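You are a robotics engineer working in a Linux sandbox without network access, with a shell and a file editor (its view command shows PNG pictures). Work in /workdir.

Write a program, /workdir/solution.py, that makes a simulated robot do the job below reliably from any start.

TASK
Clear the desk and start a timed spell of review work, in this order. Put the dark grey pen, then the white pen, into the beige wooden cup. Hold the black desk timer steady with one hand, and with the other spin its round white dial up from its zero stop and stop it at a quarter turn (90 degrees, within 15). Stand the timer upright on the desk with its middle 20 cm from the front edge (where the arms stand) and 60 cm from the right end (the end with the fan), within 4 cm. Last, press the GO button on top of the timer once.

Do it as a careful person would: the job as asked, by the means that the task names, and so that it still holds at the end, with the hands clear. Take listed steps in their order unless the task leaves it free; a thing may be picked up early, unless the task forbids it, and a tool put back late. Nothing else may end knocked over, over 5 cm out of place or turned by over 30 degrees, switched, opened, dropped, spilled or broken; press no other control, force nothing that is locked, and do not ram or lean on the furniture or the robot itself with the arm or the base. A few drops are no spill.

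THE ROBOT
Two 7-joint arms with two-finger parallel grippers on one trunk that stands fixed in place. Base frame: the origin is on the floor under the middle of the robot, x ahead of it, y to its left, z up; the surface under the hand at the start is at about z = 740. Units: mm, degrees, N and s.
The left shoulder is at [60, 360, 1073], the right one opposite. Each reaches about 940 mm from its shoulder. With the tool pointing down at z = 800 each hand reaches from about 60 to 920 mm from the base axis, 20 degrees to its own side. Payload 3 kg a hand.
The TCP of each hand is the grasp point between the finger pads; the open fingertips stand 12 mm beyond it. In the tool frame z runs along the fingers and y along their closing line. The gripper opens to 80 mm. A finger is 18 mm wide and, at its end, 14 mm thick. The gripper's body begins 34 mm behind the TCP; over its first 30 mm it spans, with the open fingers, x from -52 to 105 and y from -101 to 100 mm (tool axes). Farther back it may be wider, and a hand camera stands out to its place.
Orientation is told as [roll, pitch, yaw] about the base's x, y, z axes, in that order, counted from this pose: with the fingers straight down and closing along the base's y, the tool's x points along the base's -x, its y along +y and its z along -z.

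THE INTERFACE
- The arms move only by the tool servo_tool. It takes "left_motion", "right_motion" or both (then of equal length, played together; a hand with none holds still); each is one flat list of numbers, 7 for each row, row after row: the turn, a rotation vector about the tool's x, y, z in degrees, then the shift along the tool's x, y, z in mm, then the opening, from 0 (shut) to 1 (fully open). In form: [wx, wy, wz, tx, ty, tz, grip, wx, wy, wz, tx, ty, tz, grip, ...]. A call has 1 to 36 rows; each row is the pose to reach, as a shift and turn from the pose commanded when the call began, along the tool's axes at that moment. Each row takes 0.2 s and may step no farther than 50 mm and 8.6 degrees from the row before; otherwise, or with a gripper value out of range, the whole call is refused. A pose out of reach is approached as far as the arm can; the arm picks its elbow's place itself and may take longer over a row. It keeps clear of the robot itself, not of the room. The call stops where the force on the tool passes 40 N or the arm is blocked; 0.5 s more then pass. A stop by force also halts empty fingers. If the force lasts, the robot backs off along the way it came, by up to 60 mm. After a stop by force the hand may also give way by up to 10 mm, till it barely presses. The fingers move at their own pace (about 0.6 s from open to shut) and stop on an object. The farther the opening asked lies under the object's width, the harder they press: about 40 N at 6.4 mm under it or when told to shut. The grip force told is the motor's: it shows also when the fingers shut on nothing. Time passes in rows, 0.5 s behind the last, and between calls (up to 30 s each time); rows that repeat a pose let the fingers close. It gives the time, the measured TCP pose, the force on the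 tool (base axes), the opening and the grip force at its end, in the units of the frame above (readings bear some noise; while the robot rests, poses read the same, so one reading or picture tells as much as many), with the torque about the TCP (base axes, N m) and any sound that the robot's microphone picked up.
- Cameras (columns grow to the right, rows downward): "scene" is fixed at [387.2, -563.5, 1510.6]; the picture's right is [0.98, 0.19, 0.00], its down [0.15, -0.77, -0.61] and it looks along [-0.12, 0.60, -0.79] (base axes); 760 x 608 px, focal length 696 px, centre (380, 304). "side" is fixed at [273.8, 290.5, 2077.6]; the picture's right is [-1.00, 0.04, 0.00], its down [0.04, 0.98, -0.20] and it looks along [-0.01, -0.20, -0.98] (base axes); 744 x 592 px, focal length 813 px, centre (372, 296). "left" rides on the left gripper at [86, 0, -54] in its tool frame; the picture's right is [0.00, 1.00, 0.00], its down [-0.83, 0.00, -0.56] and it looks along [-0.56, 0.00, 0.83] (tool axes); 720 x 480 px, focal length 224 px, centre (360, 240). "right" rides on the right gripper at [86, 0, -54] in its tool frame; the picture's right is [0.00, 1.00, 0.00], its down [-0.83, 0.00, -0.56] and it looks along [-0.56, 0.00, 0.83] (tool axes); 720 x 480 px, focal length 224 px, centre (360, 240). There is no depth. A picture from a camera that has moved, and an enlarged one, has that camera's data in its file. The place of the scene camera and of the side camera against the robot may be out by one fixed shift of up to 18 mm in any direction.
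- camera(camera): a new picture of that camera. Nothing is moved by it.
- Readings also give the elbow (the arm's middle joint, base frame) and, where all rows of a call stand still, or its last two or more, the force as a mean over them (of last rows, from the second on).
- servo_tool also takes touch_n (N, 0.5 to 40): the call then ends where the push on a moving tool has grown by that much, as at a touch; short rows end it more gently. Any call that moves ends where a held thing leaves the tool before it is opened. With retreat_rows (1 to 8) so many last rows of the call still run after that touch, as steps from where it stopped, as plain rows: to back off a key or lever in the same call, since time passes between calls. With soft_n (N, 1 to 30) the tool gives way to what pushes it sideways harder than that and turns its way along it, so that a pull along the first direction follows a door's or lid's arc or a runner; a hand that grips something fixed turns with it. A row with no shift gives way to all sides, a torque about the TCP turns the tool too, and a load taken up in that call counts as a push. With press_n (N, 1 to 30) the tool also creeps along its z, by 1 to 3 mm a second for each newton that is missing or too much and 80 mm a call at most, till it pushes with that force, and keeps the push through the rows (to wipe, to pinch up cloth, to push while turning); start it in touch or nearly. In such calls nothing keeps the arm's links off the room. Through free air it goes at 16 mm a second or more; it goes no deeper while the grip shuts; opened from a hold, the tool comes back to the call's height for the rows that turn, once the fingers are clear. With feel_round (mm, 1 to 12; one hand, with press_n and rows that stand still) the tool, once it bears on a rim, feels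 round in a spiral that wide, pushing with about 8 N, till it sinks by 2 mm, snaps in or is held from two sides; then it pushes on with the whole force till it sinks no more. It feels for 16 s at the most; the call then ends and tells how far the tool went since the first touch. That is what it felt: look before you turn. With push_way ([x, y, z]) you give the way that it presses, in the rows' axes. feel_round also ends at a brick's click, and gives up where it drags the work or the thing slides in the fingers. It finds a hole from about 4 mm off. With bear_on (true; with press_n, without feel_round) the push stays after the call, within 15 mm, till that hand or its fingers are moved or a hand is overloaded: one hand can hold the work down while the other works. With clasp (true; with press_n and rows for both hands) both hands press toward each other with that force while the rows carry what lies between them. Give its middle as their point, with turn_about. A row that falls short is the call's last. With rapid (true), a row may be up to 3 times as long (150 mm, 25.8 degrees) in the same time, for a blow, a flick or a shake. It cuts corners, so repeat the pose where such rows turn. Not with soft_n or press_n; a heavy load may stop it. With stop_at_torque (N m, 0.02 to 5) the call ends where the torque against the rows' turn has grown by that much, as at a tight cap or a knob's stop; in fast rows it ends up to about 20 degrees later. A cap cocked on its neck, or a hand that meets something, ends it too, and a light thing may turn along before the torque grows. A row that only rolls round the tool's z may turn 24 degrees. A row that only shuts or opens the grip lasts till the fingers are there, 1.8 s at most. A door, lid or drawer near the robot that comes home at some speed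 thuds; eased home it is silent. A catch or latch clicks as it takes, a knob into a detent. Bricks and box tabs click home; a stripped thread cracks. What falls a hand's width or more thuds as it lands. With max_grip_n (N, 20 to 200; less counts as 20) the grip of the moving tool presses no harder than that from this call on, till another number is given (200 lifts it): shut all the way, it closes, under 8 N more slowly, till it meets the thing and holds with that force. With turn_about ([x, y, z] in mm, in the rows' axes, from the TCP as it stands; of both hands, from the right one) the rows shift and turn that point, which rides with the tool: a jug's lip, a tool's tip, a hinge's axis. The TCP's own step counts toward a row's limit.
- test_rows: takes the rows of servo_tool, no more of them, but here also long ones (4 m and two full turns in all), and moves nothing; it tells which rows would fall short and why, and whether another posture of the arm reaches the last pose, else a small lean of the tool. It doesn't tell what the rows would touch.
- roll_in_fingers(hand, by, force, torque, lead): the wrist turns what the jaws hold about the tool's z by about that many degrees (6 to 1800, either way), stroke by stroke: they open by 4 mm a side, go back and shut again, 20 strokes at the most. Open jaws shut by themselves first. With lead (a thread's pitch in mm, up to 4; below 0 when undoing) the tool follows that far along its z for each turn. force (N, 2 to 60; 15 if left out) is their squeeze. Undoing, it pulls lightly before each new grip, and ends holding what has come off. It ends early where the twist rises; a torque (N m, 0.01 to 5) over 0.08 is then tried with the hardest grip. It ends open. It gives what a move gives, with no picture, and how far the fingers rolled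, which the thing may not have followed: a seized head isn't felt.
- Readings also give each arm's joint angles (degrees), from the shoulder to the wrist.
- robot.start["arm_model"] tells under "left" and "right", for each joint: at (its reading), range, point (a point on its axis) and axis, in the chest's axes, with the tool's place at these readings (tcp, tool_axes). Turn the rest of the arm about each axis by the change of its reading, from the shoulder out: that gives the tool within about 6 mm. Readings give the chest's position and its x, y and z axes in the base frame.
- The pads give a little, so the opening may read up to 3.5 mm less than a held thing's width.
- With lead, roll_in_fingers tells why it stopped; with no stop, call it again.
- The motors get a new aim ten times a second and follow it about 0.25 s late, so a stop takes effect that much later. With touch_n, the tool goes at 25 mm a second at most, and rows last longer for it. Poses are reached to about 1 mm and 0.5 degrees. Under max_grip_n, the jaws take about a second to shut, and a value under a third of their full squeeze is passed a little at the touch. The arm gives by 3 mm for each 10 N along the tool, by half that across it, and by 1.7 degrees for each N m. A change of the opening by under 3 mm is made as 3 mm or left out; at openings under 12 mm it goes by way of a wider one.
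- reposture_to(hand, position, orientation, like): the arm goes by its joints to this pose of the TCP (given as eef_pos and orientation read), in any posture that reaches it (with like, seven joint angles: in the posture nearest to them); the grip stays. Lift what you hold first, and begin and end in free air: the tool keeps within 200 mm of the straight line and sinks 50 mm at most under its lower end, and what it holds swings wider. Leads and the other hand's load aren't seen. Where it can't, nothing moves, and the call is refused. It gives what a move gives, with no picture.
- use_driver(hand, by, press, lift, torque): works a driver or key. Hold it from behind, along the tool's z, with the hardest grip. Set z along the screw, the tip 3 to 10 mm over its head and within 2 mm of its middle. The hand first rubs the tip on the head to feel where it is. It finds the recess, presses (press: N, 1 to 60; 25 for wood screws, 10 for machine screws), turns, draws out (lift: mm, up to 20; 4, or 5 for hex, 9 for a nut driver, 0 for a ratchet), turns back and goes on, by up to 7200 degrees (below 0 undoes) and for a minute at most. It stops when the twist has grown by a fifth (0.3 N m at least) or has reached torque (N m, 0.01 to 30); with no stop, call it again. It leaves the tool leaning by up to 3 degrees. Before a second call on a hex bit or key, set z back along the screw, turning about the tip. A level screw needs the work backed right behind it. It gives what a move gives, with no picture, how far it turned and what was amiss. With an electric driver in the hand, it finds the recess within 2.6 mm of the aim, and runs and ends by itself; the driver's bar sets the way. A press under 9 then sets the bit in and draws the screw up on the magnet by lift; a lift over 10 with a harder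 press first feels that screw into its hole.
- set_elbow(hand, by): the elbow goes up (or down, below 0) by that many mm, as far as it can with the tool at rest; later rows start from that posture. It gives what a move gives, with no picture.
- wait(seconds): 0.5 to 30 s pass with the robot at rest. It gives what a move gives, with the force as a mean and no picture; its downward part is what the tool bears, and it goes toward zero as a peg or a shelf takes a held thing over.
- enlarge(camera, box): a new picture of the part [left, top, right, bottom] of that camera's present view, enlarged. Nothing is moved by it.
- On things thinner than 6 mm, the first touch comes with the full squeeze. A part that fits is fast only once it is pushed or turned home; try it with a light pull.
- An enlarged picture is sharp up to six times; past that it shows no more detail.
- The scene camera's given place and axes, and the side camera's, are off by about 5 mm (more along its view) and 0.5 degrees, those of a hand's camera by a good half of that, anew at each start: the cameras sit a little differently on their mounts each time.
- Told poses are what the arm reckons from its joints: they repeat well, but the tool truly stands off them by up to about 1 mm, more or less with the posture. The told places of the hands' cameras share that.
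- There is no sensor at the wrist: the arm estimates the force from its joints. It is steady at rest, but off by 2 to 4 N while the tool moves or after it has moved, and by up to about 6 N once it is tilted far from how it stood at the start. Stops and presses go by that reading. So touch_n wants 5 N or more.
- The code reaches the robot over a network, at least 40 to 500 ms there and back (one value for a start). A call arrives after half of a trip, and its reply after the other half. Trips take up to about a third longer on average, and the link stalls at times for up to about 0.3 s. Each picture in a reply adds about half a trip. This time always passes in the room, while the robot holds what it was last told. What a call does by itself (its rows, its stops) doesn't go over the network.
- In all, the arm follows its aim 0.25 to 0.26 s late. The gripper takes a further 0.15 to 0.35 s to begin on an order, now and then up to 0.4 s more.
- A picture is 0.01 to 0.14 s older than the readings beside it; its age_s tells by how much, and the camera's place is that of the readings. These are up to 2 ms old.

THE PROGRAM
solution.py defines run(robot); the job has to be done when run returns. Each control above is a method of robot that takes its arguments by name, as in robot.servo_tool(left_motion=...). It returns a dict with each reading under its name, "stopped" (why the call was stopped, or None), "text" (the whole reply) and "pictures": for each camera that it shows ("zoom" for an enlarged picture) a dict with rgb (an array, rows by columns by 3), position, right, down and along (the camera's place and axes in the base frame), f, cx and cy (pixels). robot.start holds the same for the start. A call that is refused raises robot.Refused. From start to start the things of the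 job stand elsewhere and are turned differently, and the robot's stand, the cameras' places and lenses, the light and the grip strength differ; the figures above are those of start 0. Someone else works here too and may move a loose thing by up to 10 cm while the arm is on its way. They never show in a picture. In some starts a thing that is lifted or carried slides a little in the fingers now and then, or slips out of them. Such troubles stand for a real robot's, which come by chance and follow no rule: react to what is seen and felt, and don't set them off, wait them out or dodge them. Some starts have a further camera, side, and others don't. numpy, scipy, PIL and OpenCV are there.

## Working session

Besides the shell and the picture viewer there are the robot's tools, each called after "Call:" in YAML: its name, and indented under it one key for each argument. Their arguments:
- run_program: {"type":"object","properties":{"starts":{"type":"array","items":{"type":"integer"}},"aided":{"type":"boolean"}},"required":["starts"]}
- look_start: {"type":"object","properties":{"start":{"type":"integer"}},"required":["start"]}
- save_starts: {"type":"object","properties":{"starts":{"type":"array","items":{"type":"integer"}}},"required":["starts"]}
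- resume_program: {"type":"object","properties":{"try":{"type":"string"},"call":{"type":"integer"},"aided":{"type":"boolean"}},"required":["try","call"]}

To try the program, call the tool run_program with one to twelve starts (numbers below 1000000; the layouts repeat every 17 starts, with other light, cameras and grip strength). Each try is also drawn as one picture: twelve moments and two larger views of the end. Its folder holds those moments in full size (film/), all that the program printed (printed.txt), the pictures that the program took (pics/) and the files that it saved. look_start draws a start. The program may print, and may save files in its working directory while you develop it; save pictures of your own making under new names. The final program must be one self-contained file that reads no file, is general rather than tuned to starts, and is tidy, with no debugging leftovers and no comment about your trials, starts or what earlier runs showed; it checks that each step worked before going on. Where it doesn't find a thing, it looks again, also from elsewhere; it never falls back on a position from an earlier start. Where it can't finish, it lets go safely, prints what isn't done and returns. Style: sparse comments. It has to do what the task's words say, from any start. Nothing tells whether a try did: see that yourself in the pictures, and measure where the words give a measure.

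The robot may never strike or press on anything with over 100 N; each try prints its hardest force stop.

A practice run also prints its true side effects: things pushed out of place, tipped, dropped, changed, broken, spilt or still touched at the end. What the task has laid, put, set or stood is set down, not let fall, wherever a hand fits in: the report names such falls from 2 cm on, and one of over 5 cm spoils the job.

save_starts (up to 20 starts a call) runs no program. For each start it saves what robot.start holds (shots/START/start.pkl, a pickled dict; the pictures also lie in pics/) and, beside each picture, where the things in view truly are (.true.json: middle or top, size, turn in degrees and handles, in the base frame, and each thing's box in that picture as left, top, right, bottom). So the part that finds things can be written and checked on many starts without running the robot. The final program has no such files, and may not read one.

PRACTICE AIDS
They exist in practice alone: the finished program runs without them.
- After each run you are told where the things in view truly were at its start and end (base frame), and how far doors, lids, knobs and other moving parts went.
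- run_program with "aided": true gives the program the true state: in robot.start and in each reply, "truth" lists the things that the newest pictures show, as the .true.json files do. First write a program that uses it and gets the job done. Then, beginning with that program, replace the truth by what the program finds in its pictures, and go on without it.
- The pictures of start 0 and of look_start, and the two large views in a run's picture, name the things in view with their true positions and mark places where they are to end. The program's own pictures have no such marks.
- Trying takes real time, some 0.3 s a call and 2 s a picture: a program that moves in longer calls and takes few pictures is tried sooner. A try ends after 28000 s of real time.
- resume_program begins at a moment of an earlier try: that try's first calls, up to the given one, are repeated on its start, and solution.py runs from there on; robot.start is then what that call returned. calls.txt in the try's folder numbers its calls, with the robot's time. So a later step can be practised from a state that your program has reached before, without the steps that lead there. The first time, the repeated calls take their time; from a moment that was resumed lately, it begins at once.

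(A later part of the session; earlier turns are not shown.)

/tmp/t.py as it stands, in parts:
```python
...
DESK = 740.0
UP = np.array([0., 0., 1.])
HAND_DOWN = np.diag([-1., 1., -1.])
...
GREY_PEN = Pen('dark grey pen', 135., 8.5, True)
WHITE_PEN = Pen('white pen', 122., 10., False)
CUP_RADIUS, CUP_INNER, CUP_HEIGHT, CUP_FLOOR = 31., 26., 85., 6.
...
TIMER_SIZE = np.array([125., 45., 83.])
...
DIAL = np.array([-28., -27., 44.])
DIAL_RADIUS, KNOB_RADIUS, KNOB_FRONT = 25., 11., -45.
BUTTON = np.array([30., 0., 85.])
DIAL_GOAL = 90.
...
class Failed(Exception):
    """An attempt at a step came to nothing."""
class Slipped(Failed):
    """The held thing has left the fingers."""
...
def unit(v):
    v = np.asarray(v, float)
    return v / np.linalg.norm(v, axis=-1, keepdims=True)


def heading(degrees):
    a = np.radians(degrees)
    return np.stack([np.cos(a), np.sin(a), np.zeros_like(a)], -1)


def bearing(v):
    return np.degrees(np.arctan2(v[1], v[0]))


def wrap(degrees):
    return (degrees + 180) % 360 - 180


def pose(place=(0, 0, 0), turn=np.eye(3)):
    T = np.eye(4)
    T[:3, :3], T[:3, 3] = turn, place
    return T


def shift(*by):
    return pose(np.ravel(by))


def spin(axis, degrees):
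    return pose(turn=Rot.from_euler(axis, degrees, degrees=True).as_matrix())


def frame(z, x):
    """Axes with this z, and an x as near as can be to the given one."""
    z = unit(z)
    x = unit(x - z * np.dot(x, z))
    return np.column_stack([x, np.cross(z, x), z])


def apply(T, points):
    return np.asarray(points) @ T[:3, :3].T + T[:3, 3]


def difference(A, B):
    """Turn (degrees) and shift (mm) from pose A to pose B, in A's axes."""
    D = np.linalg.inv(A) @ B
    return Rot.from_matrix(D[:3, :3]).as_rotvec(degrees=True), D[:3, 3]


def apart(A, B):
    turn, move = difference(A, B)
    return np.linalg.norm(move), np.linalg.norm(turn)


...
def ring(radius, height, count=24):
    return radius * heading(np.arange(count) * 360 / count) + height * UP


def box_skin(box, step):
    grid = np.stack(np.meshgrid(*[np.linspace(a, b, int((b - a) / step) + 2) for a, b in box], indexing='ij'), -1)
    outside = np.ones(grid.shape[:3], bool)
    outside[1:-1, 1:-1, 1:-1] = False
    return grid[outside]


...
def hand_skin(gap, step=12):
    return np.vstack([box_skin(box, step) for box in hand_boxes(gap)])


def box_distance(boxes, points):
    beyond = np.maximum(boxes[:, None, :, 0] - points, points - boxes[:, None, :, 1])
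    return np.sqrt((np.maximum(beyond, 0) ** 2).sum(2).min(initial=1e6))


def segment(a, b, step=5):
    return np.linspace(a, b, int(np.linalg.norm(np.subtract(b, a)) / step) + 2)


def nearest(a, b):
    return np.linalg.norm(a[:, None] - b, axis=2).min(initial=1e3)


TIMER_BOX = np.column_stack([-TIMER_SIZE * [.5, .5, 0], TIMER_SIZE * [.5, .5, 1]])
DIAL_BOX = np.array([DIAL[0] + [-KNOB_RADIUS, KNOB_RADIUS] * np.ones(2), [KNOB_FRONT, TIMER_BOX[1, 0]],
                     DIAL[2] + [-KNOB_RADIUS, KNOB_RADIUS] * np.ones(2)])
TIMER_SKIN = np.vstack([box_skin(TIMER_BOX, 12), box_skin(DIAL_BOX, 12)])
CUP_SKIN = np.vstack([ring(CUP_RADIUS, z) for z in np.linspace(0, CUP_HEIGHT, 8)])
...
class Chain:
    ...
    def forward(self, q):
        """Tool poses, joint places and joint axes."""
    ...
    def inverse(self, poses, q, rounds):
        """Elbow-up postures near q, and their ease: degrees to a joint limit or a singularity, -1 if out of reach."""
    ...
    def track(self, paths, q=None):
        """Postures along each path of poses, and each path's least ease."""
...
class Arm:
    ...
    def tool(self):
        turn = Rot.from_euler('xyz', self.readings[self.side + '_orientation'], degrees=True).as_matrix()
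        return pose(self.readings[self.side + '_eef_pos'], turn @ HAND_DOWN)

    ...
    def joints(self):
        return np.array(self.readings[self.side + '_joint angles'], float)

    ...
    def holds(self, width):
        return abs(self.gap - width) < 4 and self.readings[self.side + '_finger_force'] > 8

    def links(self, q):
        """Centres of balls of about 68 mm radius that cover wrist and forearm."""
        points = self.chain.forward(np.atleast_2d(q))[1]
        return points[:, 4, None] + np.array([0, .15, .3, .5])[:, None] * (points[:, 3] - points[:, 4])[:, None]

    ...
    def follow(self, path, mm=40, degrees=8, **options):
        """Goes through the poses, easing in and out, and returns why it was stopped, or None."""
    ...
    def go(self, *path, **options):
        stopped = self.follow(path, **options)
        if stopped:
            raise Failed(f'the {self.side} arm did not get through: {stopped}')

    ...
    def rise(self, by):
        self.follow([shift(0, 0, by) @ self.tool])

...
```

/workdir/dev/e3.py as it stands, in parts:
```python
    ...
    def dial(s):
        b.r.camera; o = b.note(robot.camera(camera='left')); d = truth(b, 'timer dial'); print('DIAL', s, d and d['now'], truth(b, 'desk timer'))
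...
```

```bash
cd /workdir/dev && cat > d_job.py <<'E'
# ---------------------------------------------------------------- the job

def pen_grip(centre, along, pen, end, lean):
    """Tool pose that pinches a lying pen near its top end, fingertips on the desk; `along` points to its other end."""
    s, c = np.sin(np.radians(lean)), np.cos(np.radians(lean))
    place = centre - along * (pen.length / 2 - end)
    return pose([*place[:2], DESK + 12 * c + 9 * s + 0.6], frame(along * s - UP * c, along))


def timer_grip(at, lean, camera_side):
    """Tool pose, in the timer's frame, that holds it from above and beside the dial."""
    return pose([at, 0, 63], frame([-np.sin(np.radians(lean)), 0, -np.cos(np.radians(lean))], [-camera_side, 0, 0]))


def knob_grip(roll, away=0):
    """Tool pose, in the timer's frame, on the knob; rolls from 0 to 90 keep it off the holding hand."""
    return pose([DIAL[0], KNOB_FRONT - 1 - away, DIAL[2]], frame([0, 1, 0], [0, 0, -1])) @ spin('z', roll + 5)


def standing(place, yaw, height=0):
    return shift(place[0], place[1], DESK + height) @ spin('z', yaw)


def carry_path(A, B, height, long_way=False):
    """Upright poses of the timer from A to B, by way of a height over the desk."""
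    turn = wrap(bearing(B[:3, 0]) - bearing(A[:3, 0]))
    if long_way:
        turn -= np.copysign(360, turn)
    return [A, *[standing(A[:2, 3] + part * (B[:2, 3] - A[:2, 3]), bearing(A[:3, 0]) + part * turn, height)
                 for part in np.linspace(0, 1, 13)], B]


def merit(room, ease):
    """Worth of a plan by its clearance and its ease; minus infinity where either is too small."""
    return min(room, 25) + min(ease, 25) if room >= 6 and ease >= 6 else -np.inf


class Job:
    def __init__(self, robot):
        self.robot = robot
        self.readings = dict(robot.start)
        self.arms = [Arm(robot, side, self.readings) for side in ('left', 'right')]
        self.desk = self.cup = self.timer = None
        self.clutter = np.zeros((0, 3))
        self.lying, self.in_cup = {}, {}

    def other(self, arm):
        return self.arms[1 - self.arms.index(arm)]

    def park_pose(self, arm):
        return pose([250, 640 * arm.sign, DESK + 400], HAND_DOWN)

    def obstacles(self, *without):
        found = [self.clutter]
        if self.timer is not None and 'timer' not in without:
            found.append(apply(self.timer, TIMER_SKIN))
        if self.cup is not None and 'cup' not in without:
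            found.append(self.cup + CUP_SKIN)
            found += [self.cup + segment(*ends) for ends in self.in_cup.values()]
        return np.vstack(found)

    def body(self, arm):
        balls = arm.links(arm.joints)[0][:, None] + 68 * unit(box_skin([[-1, 1]] * 3, 1.5))
        return np.vstack([apply(arm.tool, hand_skin(arm.gap, 20)), *balls])

    def travel(self, arm, goal, posture=None, load=(), without=(), mm=40):
        """Swings the arm to a pose, over whatever stands in the way."""
        if posture is None:
            postures, ease = arm.chain.track([[goal]])
            if ease[0] < 0:
                raise Failed('that place is out of reach')
            posture = postures[0, 0]
        postures = np.linspace(arm.joints, posture, 25)
        path = arm.chain.forward(postures)[0]
        path[0], path[-1] = arm.tool, goal
        obstacles = np.vstack([self.obstacles(*without), self.body(self.other(arm))])
        rooms = [arm.room([T], [q], obstacles, arm.opening, load) for T, q in ((path[0], postures[0]), (goal, posture))]
        for floor in DESK + np.arange(0, 420, 40):
            raised = [shift(0, 0, max(0, floor - T[2, 3])) @ T for T in path]
            lifted = np.array([arm.chain.inverse(np.array(raised), postures, 6)[0]])[0]
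            if arm.room(raised, lifted, obstacles, arm.opening, load) >= min(25, min(rooms) - 3):
                break
        else:
            raise Failed('there is no clear way')
        stopped = arm.follow([*raised, goal], mm=mm)
        if stopped == 'the arm fell short':
            self.reposture(arm, goal, posture)
        elif stopped:
            raise Failed(f'the {arm.side} arm was stopped: {stopped}')

    def reposture(self, arm, goal, posture):
        """Where the rows lead the arm into a dead end, it goes by its joints, high over the desk."""
        arm.rise(max(0, DESK + 330 - arm.tool[2, 3]))
        high = shift(0, 0, max(0, DESK + 330 - goal[2, 3])) @ goal
        angles = Rot.from_matrix(high[:3, :3] @ HAND_DOWN).as_euler('xyz', degrees=True)
        self.readings.update(self.robot.reposture_to(hand=arm.side, position=high[:3, 3].tolist(),
                                                     orientation=angles.tolist(), like=posture.tolist()))
        arm.go(goal)

    def park(self, arm):
        if apart(arm.tool, self.park_pose(arm))[0] > 20:
            self.travel(arm, self.park_pose(arm), mm=48)

    # ------------------------------------------------------------ pens

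    def plan_pen(self, pen):
        centre, along = self.lying[pen]
        obstacles = self.obstacles()
        options = [(way * along, end, lean) for way in (1, -1) for end in (26, 34) for lean in (30, 18, 5)]
        paths = np.array([[shift(0, 0, z) @ pen_grip(centre, way, pen, end, lean) for z in (70, 35, 0)]
                          for way, end, lean in options])
        plans = []
        for arm in self.arms:
            postures, eases = arm.chain.track(paths)
            for option, path, q, ease in zip(options, paths, postures, eases):
                if ease >= 6:
                    score = merit(arm.room(path, q, obstacles, 28), ease) + option[2] / 3 - option[1] / 3
                    plans.append((score, arm, option, path[-1], q[0]))
        best = (-np.inf,)
        for score, arm, option, grip, q in sorted(plans, key=lambda plan: -plan[0]):
            if score + 60 > best[0]:
                ends = apply(np.linalg.inv(grip), centre + np.outer([1, -1], option[0]) * pen.length / 2)
                score += min(60, self.plan_insertion(arm, ends)[0])
                if score > best[0]:
                    best = score, arm, option, q
        return best[1:] or None

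    def plan_insertion(self, arm, ends):
        """Best way into the cup for a pen whose low and top end lie so in the hand: score, path and first posture."""
        axis = unit(ends[0] - ends[1])
        others = np.vstack([np.zeros((0, 3)), *[segment(*other, 3) for other in self.in_cup.values()]])
        offsets = ring(11, 0, 8) if len(others) else np.zeros((1, 3))
        options, paths = [], []
        for azimuth in range(0, 360, 20):
            for tilt in (8, 16):
                down = -heading(azimuth) * np.sin(np.radians(tilt)) - UP * np.cos(np.radians(tilt))
                turn = frame(down, heading(azimuth)) @ frame(axis, np.array([0., 0., 1.])).T
                ways = offsets[:, None] + 48 * UP + np.linspace(-110, 39 / -down[2], 38)[:, None] * down
                inside = ways[0, :, 2] < CUP_HEIGHT
                rooms = [min(CUP_INNER - 5 - np.linalg.norm(way[inside, :2], axis=1).max(), nearest(way, others) - 9)
                         for way in ways]
                way = ways[np.argmax(rooms)]
                options.append(min(max(rooms), 8))
                paths.append([pose(self.cup + way[k] - turn @ ends[0], turn) for k in (0, 13, 25, 37)])
        postures, eases = arm.chain.track(paths)
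        obstacles = self.obstacles()
        best = -np.inf, None, None
        for slack, path, q, ease in zip(options, paths, postures, eases):
            if merit(25, ease) + 2 * slack > best[0]:
                score = merit(arm.room(path, q, obstacles, 20), ease) + 2 * slack
                if score > best[0]:
                    best = score, path, q[0]
        return best

    def pinch(self, arm, pen, grip):
        """Lowers the open fingers round a lying pen till they feel the desk, and shuts them."""
        arm.go(shift(0, 0, 25) @ grip)
        arm.follow([shift(0, 0, -5) @ grip], mm=5, touch_n=5)
        if arm.tool[2, 3] > grip[2, 3] + 4:
            raise Failed('the hand met something above the pen')
        arm.rise(0.7)
        arm.grip(0)
        if not arm.holds(pen.width - 1):
            raise Failed('the fingers missed the pen')
        arm.load = pen

    def put_in_cup(self, pen):
        plan = self.plan_pen(pen)
        if plan is None:
            raise Failed('the pen cannot be taken where it lies')
        arm, (along, end, lean), posture = plan
        self.park(self.other(arm))
        arm.opening = 28
        centre = self.lying[pen][0]
        self.travel(arm, shift(0, 0, 70) @ pen_grip(centre, along, pen, end, lean), posture)
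        centre, along = self.check_pen(arm, pen, centre, along)
        self.pinch(arm, pen, pen_grip(centre, along, pen, end, lean))
        ends = apply(np.linalg.inv(arm.tool), centre + np.outer([1, -1], along) * pen.length / 2)
        load = np.column_stack([ends.min(0) - 5, ends.max(0) + 5])
        self.mark('gripped', arm, pen, ends)
        arm.go(shift(0, 0, 100) @ arm.tool, mm=25)
        self.mark('lifted', arm, pen, ends)
        _, path, posture = self.plan_insertion(arm, ends)
        if path is None:
            raise Failed('there is no way into the cup')
        self.travel(arm, path[0], posture, load, mm=30)
        self.mark('over', arm, pen, ends)
        arm.go(path[1], mm=15)
        self.mark('entry', arm, pen, ends)
        arm.follow([path[-1]], mm=5, touch_n=5)
        self.mark('inside', arm, pen, ends)
        if arm.tool[2, 3] > path[-1][2, 3] + 12:
            raise Failed('the pen did not go in')
        arm.grip(26)
        arm.load = None
        arm.go(arm.tool @ shift(0, 0, -45), mm=15)
        arm.rise(90)
        self.check_cup(arm, pen)

    # ------------------------------------------------------------ timer

    def plan_stations(self, turner, obstacles):
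        """Poses of the timer in the air at which this hand can turn the dial, best first."""
        goal = self.desk.goal
        stations = [standing(goal + [x, -turner.sign * y, 0], (90 + 90 * turner.sign) + turner.sign * swing, height)
                    for x in (-60, 0) for y in (-100, 0, 100, 200) for swing in (-20, 0, 20, 40) for height in (90, 150, 220)]
        grips = [knob_grip(90, 70), knob_grip(45, 70), knob_grip(0, 70), *[knob_grip(roll) for roll in (0, 22, 45, 68, 90)]]
        paths = np.array([[station @ grip for grip in grips] for station in stations])
        postures, eases = turner.chain.track(paths)
        plans = []
        for station, path, q, ease in zip(stations, paths, postures, eases):
            if ease >= 10:
                score = merit(turner.room(path, q, obstacles, 40), ease)
                score -= (station[2, 3] - DESK) / 5 + np.linalg.norm(station[:2, 3] - goal[:2]) / 40
                if score > -np.inf:
                    plans.append((score, station, q[0]))
        return sorted(plans, key=lambda plan: -plan[0])

    def plan_carry(self, arm, grip, start, ends, obstacles, posture=None):
        """Best way to carry the timer to one of these poses: score, the timer's path and the postures."""
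        load = [np.sort(apply(np.linalg.inv(grip), box.T), 0).T for box in (TIMER_BOX, DIAL_BOX)] if False else ()
        options = [(end, height, long_way) for end in range(len(ends)) for height in (25, 170) for long_way in (False, True)]
        routes = [carry_path(start, ends[end], height, long_way) for end, height, long_way in options]
        postures, eases = arm.chain.track(np.array(routes) @ grip, posture)
        best = -np.inf, None, None, None
        for (end, height, long_way), route, q, ease in zip(options, routes, postures, eases):
            cost = height / 12 + 4 * long_way + end / 2
            if merit(25, ease) - cost > best[0]:
                rooms = [box_distance(np.array([TIMER_BOX, DIAL_BOX]), apply(np.linalg.inv(T), obstacles)) for T in route]
                room = min(min(rooms[2:]) + 5, rooms[0] + 15, arm.room(np.array(route) @ grip, q, obstacles, 60))
                if merit(room, ease) - cost > best[0]:
                    best = merit(room, ease) - cost, end, route, q
        return best

    def rest_poses(self, yaw):
        return [standing(self.desk.goal + by, yaw + turn) for by in (np.zeros(3), *ring(18, 0, 4)) for turn in (0, 30, -30, 70, -70)]

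    def plan_timer(self):
        obstacles = self.obstacles('timer')
        best = (-np.inf,)
        for holder in self.arms:
            stations = self.plan_stations(self.other(holder), obstacles)[:10]
            for at, lean, camera_side in [(*hold, side) for hold in ((35, 20), (41, 0)) for side in (1, -1)] if stations else ():
                grip = timer_grip(at, lean, camera_side)
                path = [shift(0, 0, z) @ self.timer @ grip for z in (90, 45, 0)]
                postures, ease = holder.chain.track([path])
                score = merit(holder.room(path, postures[0], obstacles, 76), ease[0]) + lean / 5 + 2 * camera_side
                if score == -np.inf:
                    continue
                there, k, route, q = self.plan_carry(holder, grip, self.timer, [s[1] for s in stations], obstacles, postures[0, -1])
                if route is None:
                    continue
                rests = self.rest_poses(bearing(route[-1][:3, 0]))[:5]
                score += there + stations[k][0] + max(0, self.plan_carry(holder, grip, route[-1], rests, obstacles, q[-1])[0])
                if score > best[0]:
                    best = score, holder, grip, postures[0, 0], stations[k][1:]
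        return best[1:] or None

    def carry(self, arm, grip, ends):
        """Takes the held timer to the best of these poses, or to just above it if it is on the desk."""
        now = arm.tool @ np.linalg.inv(grip)
        route = self.plan_carry(arm, grip, now, ends, self.obstacles('timer'), arm.joints)[2]
        if route is None:
            raise Failed('there is no way to carry the timer')
        end = shift(0, 0, max(0, DESK + 15 - route[-1][2, 3])) @ route[-1]
        arm.go(*[T @ grip for T in (*route[1:-1], end)], mm=20, degrees=5)
        self.timer = arm.tool @ np.linalg.inv(grip)
        if not arm.holds(TIMER_SIZE[1]):
            raise Slipped('the timer is no longer in the fingers')

    def take_timer(self, arm, grip, posture):
        self.park(self.other(arm))
        arm.opening = 76
        self.travel(arm, shift(0, 0, 90) @ self.timer @ grip, posture)
        self.check_timer(arm)
        arm.go(shift(0, 0, 50) @ self.timer @ grip)
        arm.go(self.timer @ grip, mm=5, touch_n=6)
        arm.grip(TIMER_SIZE[1] - 6)
        if not arm.holds(TIMER_SIZE[1]):
            raise Failed('the fingers missed the timer')
        arm.load = 'timer'

    def stand_timer(self, arm, grip, ends):
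        self.carry(arm, grip, ends)
        if arm.follow([shift(0, 0, -25) @ arm.tool], mm=3, touch_n=6) is None:
            raise Failed('the timer did not meet the desk')
        self.timer = arm.tool @ np.linalg.inv(grip)
        arm.grip(76)
        arm.load = None
        arm.rise(90)

    def turn_dial(self, holder, turner, posture):
        turner.opening = 40
        self.travel(turner, self.timer @ knob_grip(90, 130), posture)
        for _ in range(4):
            timer, angle = self.read_dial(holder, turner)
            if abs(angle - DIAL_GOAL) < 5:
                break
            turn = np.clip(DIAL_GOAL - angle, -90, 92)
            first = 0 if turn > 0 else -turn
            turner.go(timer @ knob_grip(first, 70), timer @ knob_grip(first, 30))
            turner.go(timer @ knob_grip(first), mm=5, touch_n=6)
            turner.grip(2 * KNOB_RADIUS - 4)
            if not turner.holds(2 * KNOB_RADIUS):
                raise Failed('the fingers missed the knob')
            self.mark('knob', turner)
            turner.go(turner.tool @ spin('z', turn), degrees=4)
            self.mark('turned', turner)
            turner.grip(40)
            turner.go(turner.tool @ shift(0, 0, -70), mm=20)
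        else:
            raise Failed('the dial does not come to its mark')
        turner.go(turner.tool @ shift(0, 0, -60))
        self.park(turner)

    def set_timer(self):
        plan = self.plan_timer()
        if plan is None:
            raise Failed('the timer cannot be taken where it stands')
        holder, grip, posture, (station, turner_posture) = plan
        self.take_timer(holder, grip, posture)
        self.mark('timer gripped', holder)
        self.carry(holder, grip, [station])
        self.mark('station', holder)
        self.turn_dial(holder, self.other(holder), turner_posture)
        self.stand_timer(holder, grip, self.rest_poses(bearing(station[:3, 0])))

    def press_go(self):
        obstacles = self.obstacles('timer')
        grips = [pose(BUTTON + 12 * UP, frame(-UP, heading(yaw))) for yaw in range(0, 360, 30)]
        paths = np.array([[shift(0, 0, z) @ self.timer @ grip for z in (50, 0)] for grip in grips])
        plans = [(merit(arm.room(path, q, obstacles, 0), ease) - np.abs(q[0] - arm.joints).max() / 30, arm, grip, q[0])
                 for arm in self.arms for grip, path, q, ease in zip(grips, paths, *arm.chain.track(paths))]
        score, arm, grip, posture = max(plans, key=lambda plan: plan[0])
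        if score == -np.inf:
            raise Failed('the button is out of reach')
        self.park(self.other(arm))
        arm.opening = 0
        self.travel(arm, shift(0, 0, 50) @ self.timer @ grip, posture)
        self.check_timer(arm)
        arm.go(shift(0, 0, 12) @ self.timer @ grip)
        arm.follow([shift(0, 0, -8) @ self.timer @ grip], mm=2, touch_n=10)
        print('heard', self.readings.get('heard'), self.readings['text'].count('click'))
        self.mark('pressed', arm)
        arm.rise(100)
        self.park(arm)

    def let_go(self):
        for arm in self.arms:
            arm.load = None
            arm.grip(max(arm.opening, min(80, arm.gap + 25)))
            arm.rise(max(0, DESK + 220 - arm.tool[2, 3]))

    def attempt(self, step, *arguments):
        for _ in range(3):
            try:
                self.survey()
                step(*arguments)
                return True
            except (Failed, self.robot.Refused) as trouble:
                print(step.__name__, 'again:', trouble)
                self.mark('trouble', self.arms[0])
                self.let_go()
        return False


def run(robot):
    job = Job(robot)
    job.attempt(job.put_in_cup, GREY_PEN)
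    job.attempt(job.put_in_cup, WHITE_PEN)
    job.attempt(job.set_timer)
    job.attempt(job.press_go)
E
cat > c_stub.py <<'E'
class View:
    def __init__(self, picture, arm=None):
        self.picture = picture
E
cat > z_truth.py <<'E'
import pickle, time
np.set_printoptions(precision=1, suppress=True, linewidth=160)
KNOWN = {}; COUNT = [0]
def snap(job, arm, name, box=None, extra=None):
    o = job.robot.camera(camera=arm.side) if box is None else job.robot.enlarge(camera=arm.side, box=box)
    d = dict(o['pictures'][arm.side if box is None else 'zoom'])
    for t in o.get('truth', []):
        KNOWN[t['name'] + (str(int(t['size'][0])) if t['name'] == 'pen' else '')] = t
    d.update(truth=dict(KNOWN), tool=arm.tool, gap=arm.gap, side=arm.side, extra=extra, other=job.other(arm).tool)
    COUNT[0] += 1
    pickle.dump(d, open('p%02d_%s.pkl' % (COUNT[0], name.replace(' ', '_')), 'wb'))
def true_timer():
    t = KNOWN['desk timer']; c = np.array(t['centre'])
    z = -unit(KNOWN['timer start button']['axis']); y = unit(KNOWN['timer dial']['axis'])
    R = frame(z, np.cross(y, z)); return pose(c - z * 41.7, R)
def true_pen(pen):
    t = KNOWN['pen%d' % pen.length]; return np.array(t['centre']), heading(t['yaw'])
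def true_ends(pen, cup):
    t = KNOWN['pen%d' % pen.length]; c = np.array(t['centre']); s = np.sin(np.radians(t['tilt']))
    out = unit((c - cup) * [1, 1, 0] + 1e-3); h = heading(t['yaw']); h = h * np.sign(h @ out)
    d = h * np.sqrt(1 - s * s) + UP * s
    return c - cup + np.outer([-1, 1], d) * pen.length / 2
def refresh(job):
    job.timer = true_timer(); job.cup = np.array([*KNOWN['wooden pen cup']['centre'][:2], DESK])
    job.lying = {p: true_pen(p) for p in (GREY_PEN, WHITE_PEN) if p not in job.in_cup and 'pen%d' % p.length in KNOWN}
def survey(job):
    for arm, y in zip(job.arms, (300, -380)):
        job.travel(arm, pose([320, y, 1150], HAND_DOWN), mm=48)
    for arm in job.arms: snap(job, arm, 'survey')
    refresh(job)
    top = np.array(KNOWN['desk front strip']['top'])
    job.desk = namedtuple('D', 'goal')(top + [70, -300, 0])
def check_pen(job, arm, pen, centre, along):
    snap(job, arm, 'penhover'); c, a = true_pen(pen); old = job.cup, job.timer; refresh(job)
    if np.linalg.norm(c - centre) > 15 or np.linalg.norm(old[0] - job.cup) > 10 or apart(old[1], job.timer)[0] > 10: raise Failed('moved')
    return c, a * np.sign(a @ along)
def check_cup(job, arm, pen):
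    job.in_cup[pen] = np.array([[0, 0, 6.], [0, 0, 140]])
    for yaw in (0, 40, -40):
        T = pose(job.cup + 190 * UP, spin('z', yaw + bearing(job.cup - arm.chain.points[0]))[:3, :3] @ HAND_DOWN) @ shift(-86, 0, 0)
        if arm.chain.track([[T]])[1][0] > 5: break
    else: arm = job.arms[1]; job.park(job.arms[0]); T = pose(job.cup + 190 * UP, HAND_DOWN) @ shift(-86, 0, 0)
    job.travel(arm, T); snap(job, arm, 'cuptop', [240, 10, 480, 170])
    job.in_cup[pen] = true_ends(pen, job.cup); print('in cup', job.in_cup[pen].tolist(), KNOWN['pen%d' % pen.length]['foot_top_z'])
def check_timer(job, arm):
    snap(job, arm, 'timerhover'); old = job.timer; refresh(job)
    if apart(old, job.timer)[0] > 15: raise Failed('moved')
def read_dial(job, holder, turner):
    for roll in (90, 0):
        turner.go(job.timer @ knob_grip(roll, 70)); snap(job, turner, 'dial', [210, 130, 510, 330], extra=job.timer)
    print('dial', KNOWN['timer dial']['now'], difference(job.timer, true_timer()))
    return true_timer(), KNOWN['timer dial']['now']
def mark(job, name, arm, pen=None, ends=None):
    snap(job, arm, name, extra=ends)
    r = job.readings; s = arm.side
    out = [name, s, r['clock'], 'gap', arm.gap, r[s + '_finger_force'], 'F', r[s + '_force'], 'q', arm.joints.round()]
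    if pen:
        t = KNOWN['pen%d' % pen.length]; w = apply(arm.tool, ends)
        out += ['off', (np.array(t['centre']) - w.mean(0)) @ arm.tool[:3, :3], 'tilt', t['tilt'], round(np.degrees(np.arcsin(abs(unit(w[0] - w[1])[2]))))]
        if name in ('over', 'entry'):
            cup = np.array([*KNOWN['wooden pen cup']['centre'][:2], DESK])
            if np.linalg.norm(cup - job.cup) > 5: out += ['CUP MOVED', cup - job.cup]
    elif 'timer dial' in KNOWN and job.timer is not None:
        out += ['timer', *difference(job.timer, true_timer()), KNOWN['timer dial']['now']]
    print(*out)
for f in (survey, check_pen, check_cup, check_timer, read_dial, mark): setattr(Job, f.__name__, f)
E
cat a_head.py b_arm.py c_stub.py d_job.py z_truth.py > ../solution.py
cat > t4.py <<'E'
import glob,json,sys
class R: 
    Refused=RuntimeError
for s in range(17):
    R.start=pickle.load(open(f'/workdir/shots/{s}/start.pkl','rb'))
    KNOWN.clear()
    for f in glob.glob(f'/workdir/shots/{s}/pics/*.true.json'):
        for t in json.load(open(f))['things']: KNOWN[t['name'] + (str(int(t['size'][0])) if t['name'] == 'pen' else '')] = t
    job=Job(R); refresh(job)
    top=np.array(KNOWN.get('desk front strip',{'top':[420,250,740.]})['top'])
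    job.desk = namedtuple('D', 'goal')(top + [70, -300, 0])
    out=[s];t=time.time()
    for pen in (GREY_PEN,WHITE_PEN):
        p=job.plan_pen(pen); out+=[p and (p[0].side,p[1][1:]),round(time.time()-t,1)]
        job.in_cup[pen]=np.array([[0,15,6.],[0,-30,132]])
    p=job.plan_timer()
    out+=[p and (p[0].side,p[1][0,3],p[1][0,0].round(1),p[3][0][:3,3]-job.desk.goal,round(bearing(p[3][0][:3,0]))),round(time.time()-t,1)]
    print(*out)
E
cat ../solution.py t4.py > /tmp/t.py && python3 /tmp/t.py 2>&1 | sed 's/np.float64//g'
```

```text
0 ('left', (26, 30)) 0.1 ('left', (26, 18)) 1.0 ('left', (35.0), (-0.9), array([  0., 100.,  90.]), 20) 1.7
1 ('left', (26, 30)) 0.1 ('left', (26, 18)) 1.0 ('left', (35.0), (-0.9), array([ 0.,  0., 90.]), 20) 1.8
2 ('left', (26, 30)) 0.1 ('left', (26, 30)) 0.6 ('left', (35.0), (-0.9), array([  0., 100.,  90.]), 20) 1.2
3 ('left', (26, 30)) 0.1 ('left', (26, 30)) 1.3 ('left', (35.0), (-0.9), array([-60., 100.,  90.]), 0) 2.1
4 ('left', (26, 30)) 0.1 ('left', (26, 5)) 1.5 ('left', (35.0), (-0.9), array([  0., 100.,  90.]), 20) 2.2
5 ('left', (26, 30)) 0.1 ('left', (26, 30)) 0.9 ('left', (35.0), (-0.9), array([  0., 100.,  90.]), 20) 1.8
6 ('left', (26, 30)) 0.1 ('left', (26, 18)) 1.0 ('left', (35.0), (-0.9), array([  0., 200.,  90.]), 20) 1.7
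7 ('left', (26, 30)) 0.1 ('left', (26, 30)) 1.5 ('left', (35.0), (-0.9), array([-60., 100.,  90.]), 0) 2.4
8 ('left', (26, 30)) 0.1 ('right', (26, 30)) 0.9 ('left', (35.0), (0.9), array([  0., 200.,  90.]), 20) 1.6
9 ('right', (26, 30)) 0.1 ('left', (26, 30)) 0.7 ('left', (35.0), (-0.9), array([ 0.,  0., 90.]), 20) 1.5
10 ('left', (26, 30)) 0.1 ('right', (26, 30)) 1.1 ('left', (35.0), (-0.9), array([   0., -100.,   90.]), 0) 1.9
11 ('left', (26, 30)) 0.1 ('left', (26, 30)) 1.6 ('left', (35.0), (-0.9), array([ 0.,  0., 90.]), 20) 2.4
12 ('left', (26, 30)) 0.1 ('left', (26, 30)) 1.8 ('left', (35.0), (-0.9), array([-60., 200.,  90.]), 0) 2.7
13 ('left', (26, 30)) 0.1 ('left', (26, 30)) 2.0 ('left', (35.0), (-0.9), array([ 0.,  0., 90.]), 20) 2.8
14 ('left', (26, 30)) 0.1 ('left', (26, 30)) 1.9 ('left', (35.0), (-0.9), array([ 0.,  0., 90.]), 20) 2.5
15 ('left', (26, 30)) 0.1 ('left', (26, 30)) 0.9 ('left', (35.0), (-0.9), array([ 0.,  0., 90.]), -20) 1.7
16 ('left', (26, 30)) 0.1 ('right', (26, 30)) 1.5 ('left', (35.0), (-0.9), array([ 0.,  0., 90.]), 20) 2.3
```

```bash
cd /workdir; wc -l dev/*.py; cat dev/a_head.py
```

```text
  147 dev/a_head.py
  158 dev/b_arm.py
    3 dev/c_stub.py
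  372 dev/d_job.py
   19 dev/e1.py
   88 dev/e2.py
   40 dev/e3.py
   24 dev/e4.py
   24 dev/e5.py
   60 dev/kin.py
   46 dev/lib0.py
   22 dev/t1.py
   31 dev/t2.py
    7 dev/t3.py
   18 dev/t4.py
   21 dev/vis.py
   66 dev/z_truth.py
 1146 total
"""Pens into the cup, the timer's dial to a quarter turn, the timer to its place, GO."""
from collections import namedtuple

import cv2
import numpy as np
from scipy import ndimage
from scipy.spatial.transform import Rotation as Rot

DESK = 740.0
UP = np.array([0., 0., 1.])
HAND_DOWN = np.diag([-1., 1., -1.])

Pen = namedtuple('Pen', 'name length width dark')
GREY_PEN = Pen('dark grey pen', 135., 8.5, True)
WHITE_PEN = Pen('white pen', 122., 10., False)

CUP_RADIUS, CUP_INNER, CUP_HEIGHT, CUP_FLOOR = 31., 26., 85., 6.

# The timer's frame: origin under its middle, x toward the display's end, the face toward -y, z up.
TIMER_SIZE = np.array([125., 45., 83.])
TIMER_ROUNDING = 9.
DIAL = np.array([-28., -27., 44.])
DIAL_RADIUS, KNOB_RADIUS, KNOB_FRONT = 25., 11., -45.
BUTTON = np.array([30., 0., 85.])

DIAL_GOAL = 90.
GOAL_FROM_FRONT, GOAL_FROM_END = 200., 600.


class Failed(Exception):
    """An attempt at a step came to nothing."""


class Slipped(Failed):
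    """The held thing has left the fingers."""


# ---------------------------------------------------------------- geometry

def unit(v):
    v = np.asarray(v, float)
    return v / np.linalg.norm(v, axis=-1, keepdims=True)


def heading(degrees):
    a = np.radians(degrees)
    return np.stack([np.cos(a), np.sin(a), np.zeros_like(a)], -1)


def bearing(v):
    return np.degrees(np.arctan2(v[1], v[0]))


def wrap(degrees):
    return (degrees + 180) % 360 - 180


def pose(place=(0, 0, 0), turn=np.eye(3)):
    T = np.eye(4)
    T[:3, :3], T[:3, 3] = turn, place
    return T


def shift(*by):
    return pose(np.ravel(by))


def spin(axis, degrees):
    return pose(turn=Rot.from_euler(axis, degrees, degrees=True).as_matrix())


def frame(z, x):
    """Axes with this z, and an x as near as can be to the given one."""
    z = unit(z)
    x = unit(x - z * np.dot(x, z))
    return np.column_stack([x, np.cross(z, x), z])


def apply(T, points):
    return np.asarray(points) @ T[:3, :3].T + T[:3, 3]


def difference(A, B):
    """Turn (degrees) and shift (mm) from pose A to pose B, in A's axes."""
    D = np.linalg.inv(A) @ B
    return Rot.from_matrix(D[:3, :3]).as_rotvec(degrees=True), D[:3, 3]


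def apart(A, B):
    turn, move = difference(A, B)
    return np.linalg.norm(move), np.linalg.norm(turn)


def between(A, B, part):
    turn, move = difference(A, B)
    return A @ pose(move * part, Rot.from_rotvec(turn * part, degrees=True).as_matrix())


def line(A, B, count=5):
    return [between(A, B, part) for part in np.linspace(0, 1, count)]


def ring(radius, height, count=24):
    return radius * heading(np.arange(count) * 360 / count) + height * UP


def box_skin(box, step):
    grid = np.stack(np.meshgrid(*[np.linspace(a, b, int((b - a) / step) + 2) for a, b in box], indexing='ij'), -1)
    outside = np.ones(grid.shape[:3], bool)
    outside[1:-1, 1:-1, 1:-1] = False
    return grid[outside]


def hand_boxes(gap):
    """Fingers (the first four), body, back box, camera, stalk and wrist, as limits along the tool's axes."""
    g = gap / 2
    return np.array([[-9, 9, g, g + 14, -7, 12], [-9, 9, -g - 14, -g, -7, 12],
                     [-11, 11, g + 4, g + 25, -34, -7], [-11, 11, -g - 25, -g - 4, -34, -7],
                     [-21, 21, -102, 102, -126, -34], [-52, -21, -18, 18, -82, -44],
                     [74, 111, -14, 14, -83, -48], [21, 74, -6, 6, -98, -70],
                     [-46, 46, -46, 46, -260, -92], [-70, 0, 20, 92, -155, -108]], float).reshape(-1, 3, 2)


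def hand_skin(gap, step=12):
    return np.vstack([box_skin(box, step) for box in hand_boxes(gap)])


def box_distance(boxes, points):
    beyond = np.maximum(boxes[:, None, :, 0] - points, points - boxes[:, None, :, 1])
    return np.sqrt((np.maximum(beyond, 0) ** 2).sum(2).min(initial=1e6))


def segment(a, b, step=5):
    return np.linspace(a, b, int(np.linalg.norm(np.subtract(b, a)) / step) + 2)


def nearest(a, b):
    return np.linalg.norm(a[:, None] - b, axis=2).min(initial=1e3)


TIMER_BOX = np.column_stack([-TIMER_SIZE * [.5, .5, 0], TIMER_SIZE * [.5, .5, 1]])
DIAL_BOX = np.array([DIAL[0] + [-KNOB_RADIUS, KNOB_RADIUS] * np.ones(2), [KNOB_FRONT, TIMER_BOX[1, 0]],
                     DIAL[2] + [-KNOB_RADIUS, KNOB_RADIUS] * np.ones(2)])
TIMER_SKIN = np.vstack([box_skin(TIMER_BOX, 12), box_skin(DIAL_BOX, 12)])
CUP_SKIN = np.vstack([ring(CUP_RADIUS, z) for z in np.linspace(0, CUP_HEIGHT, 8)])
```

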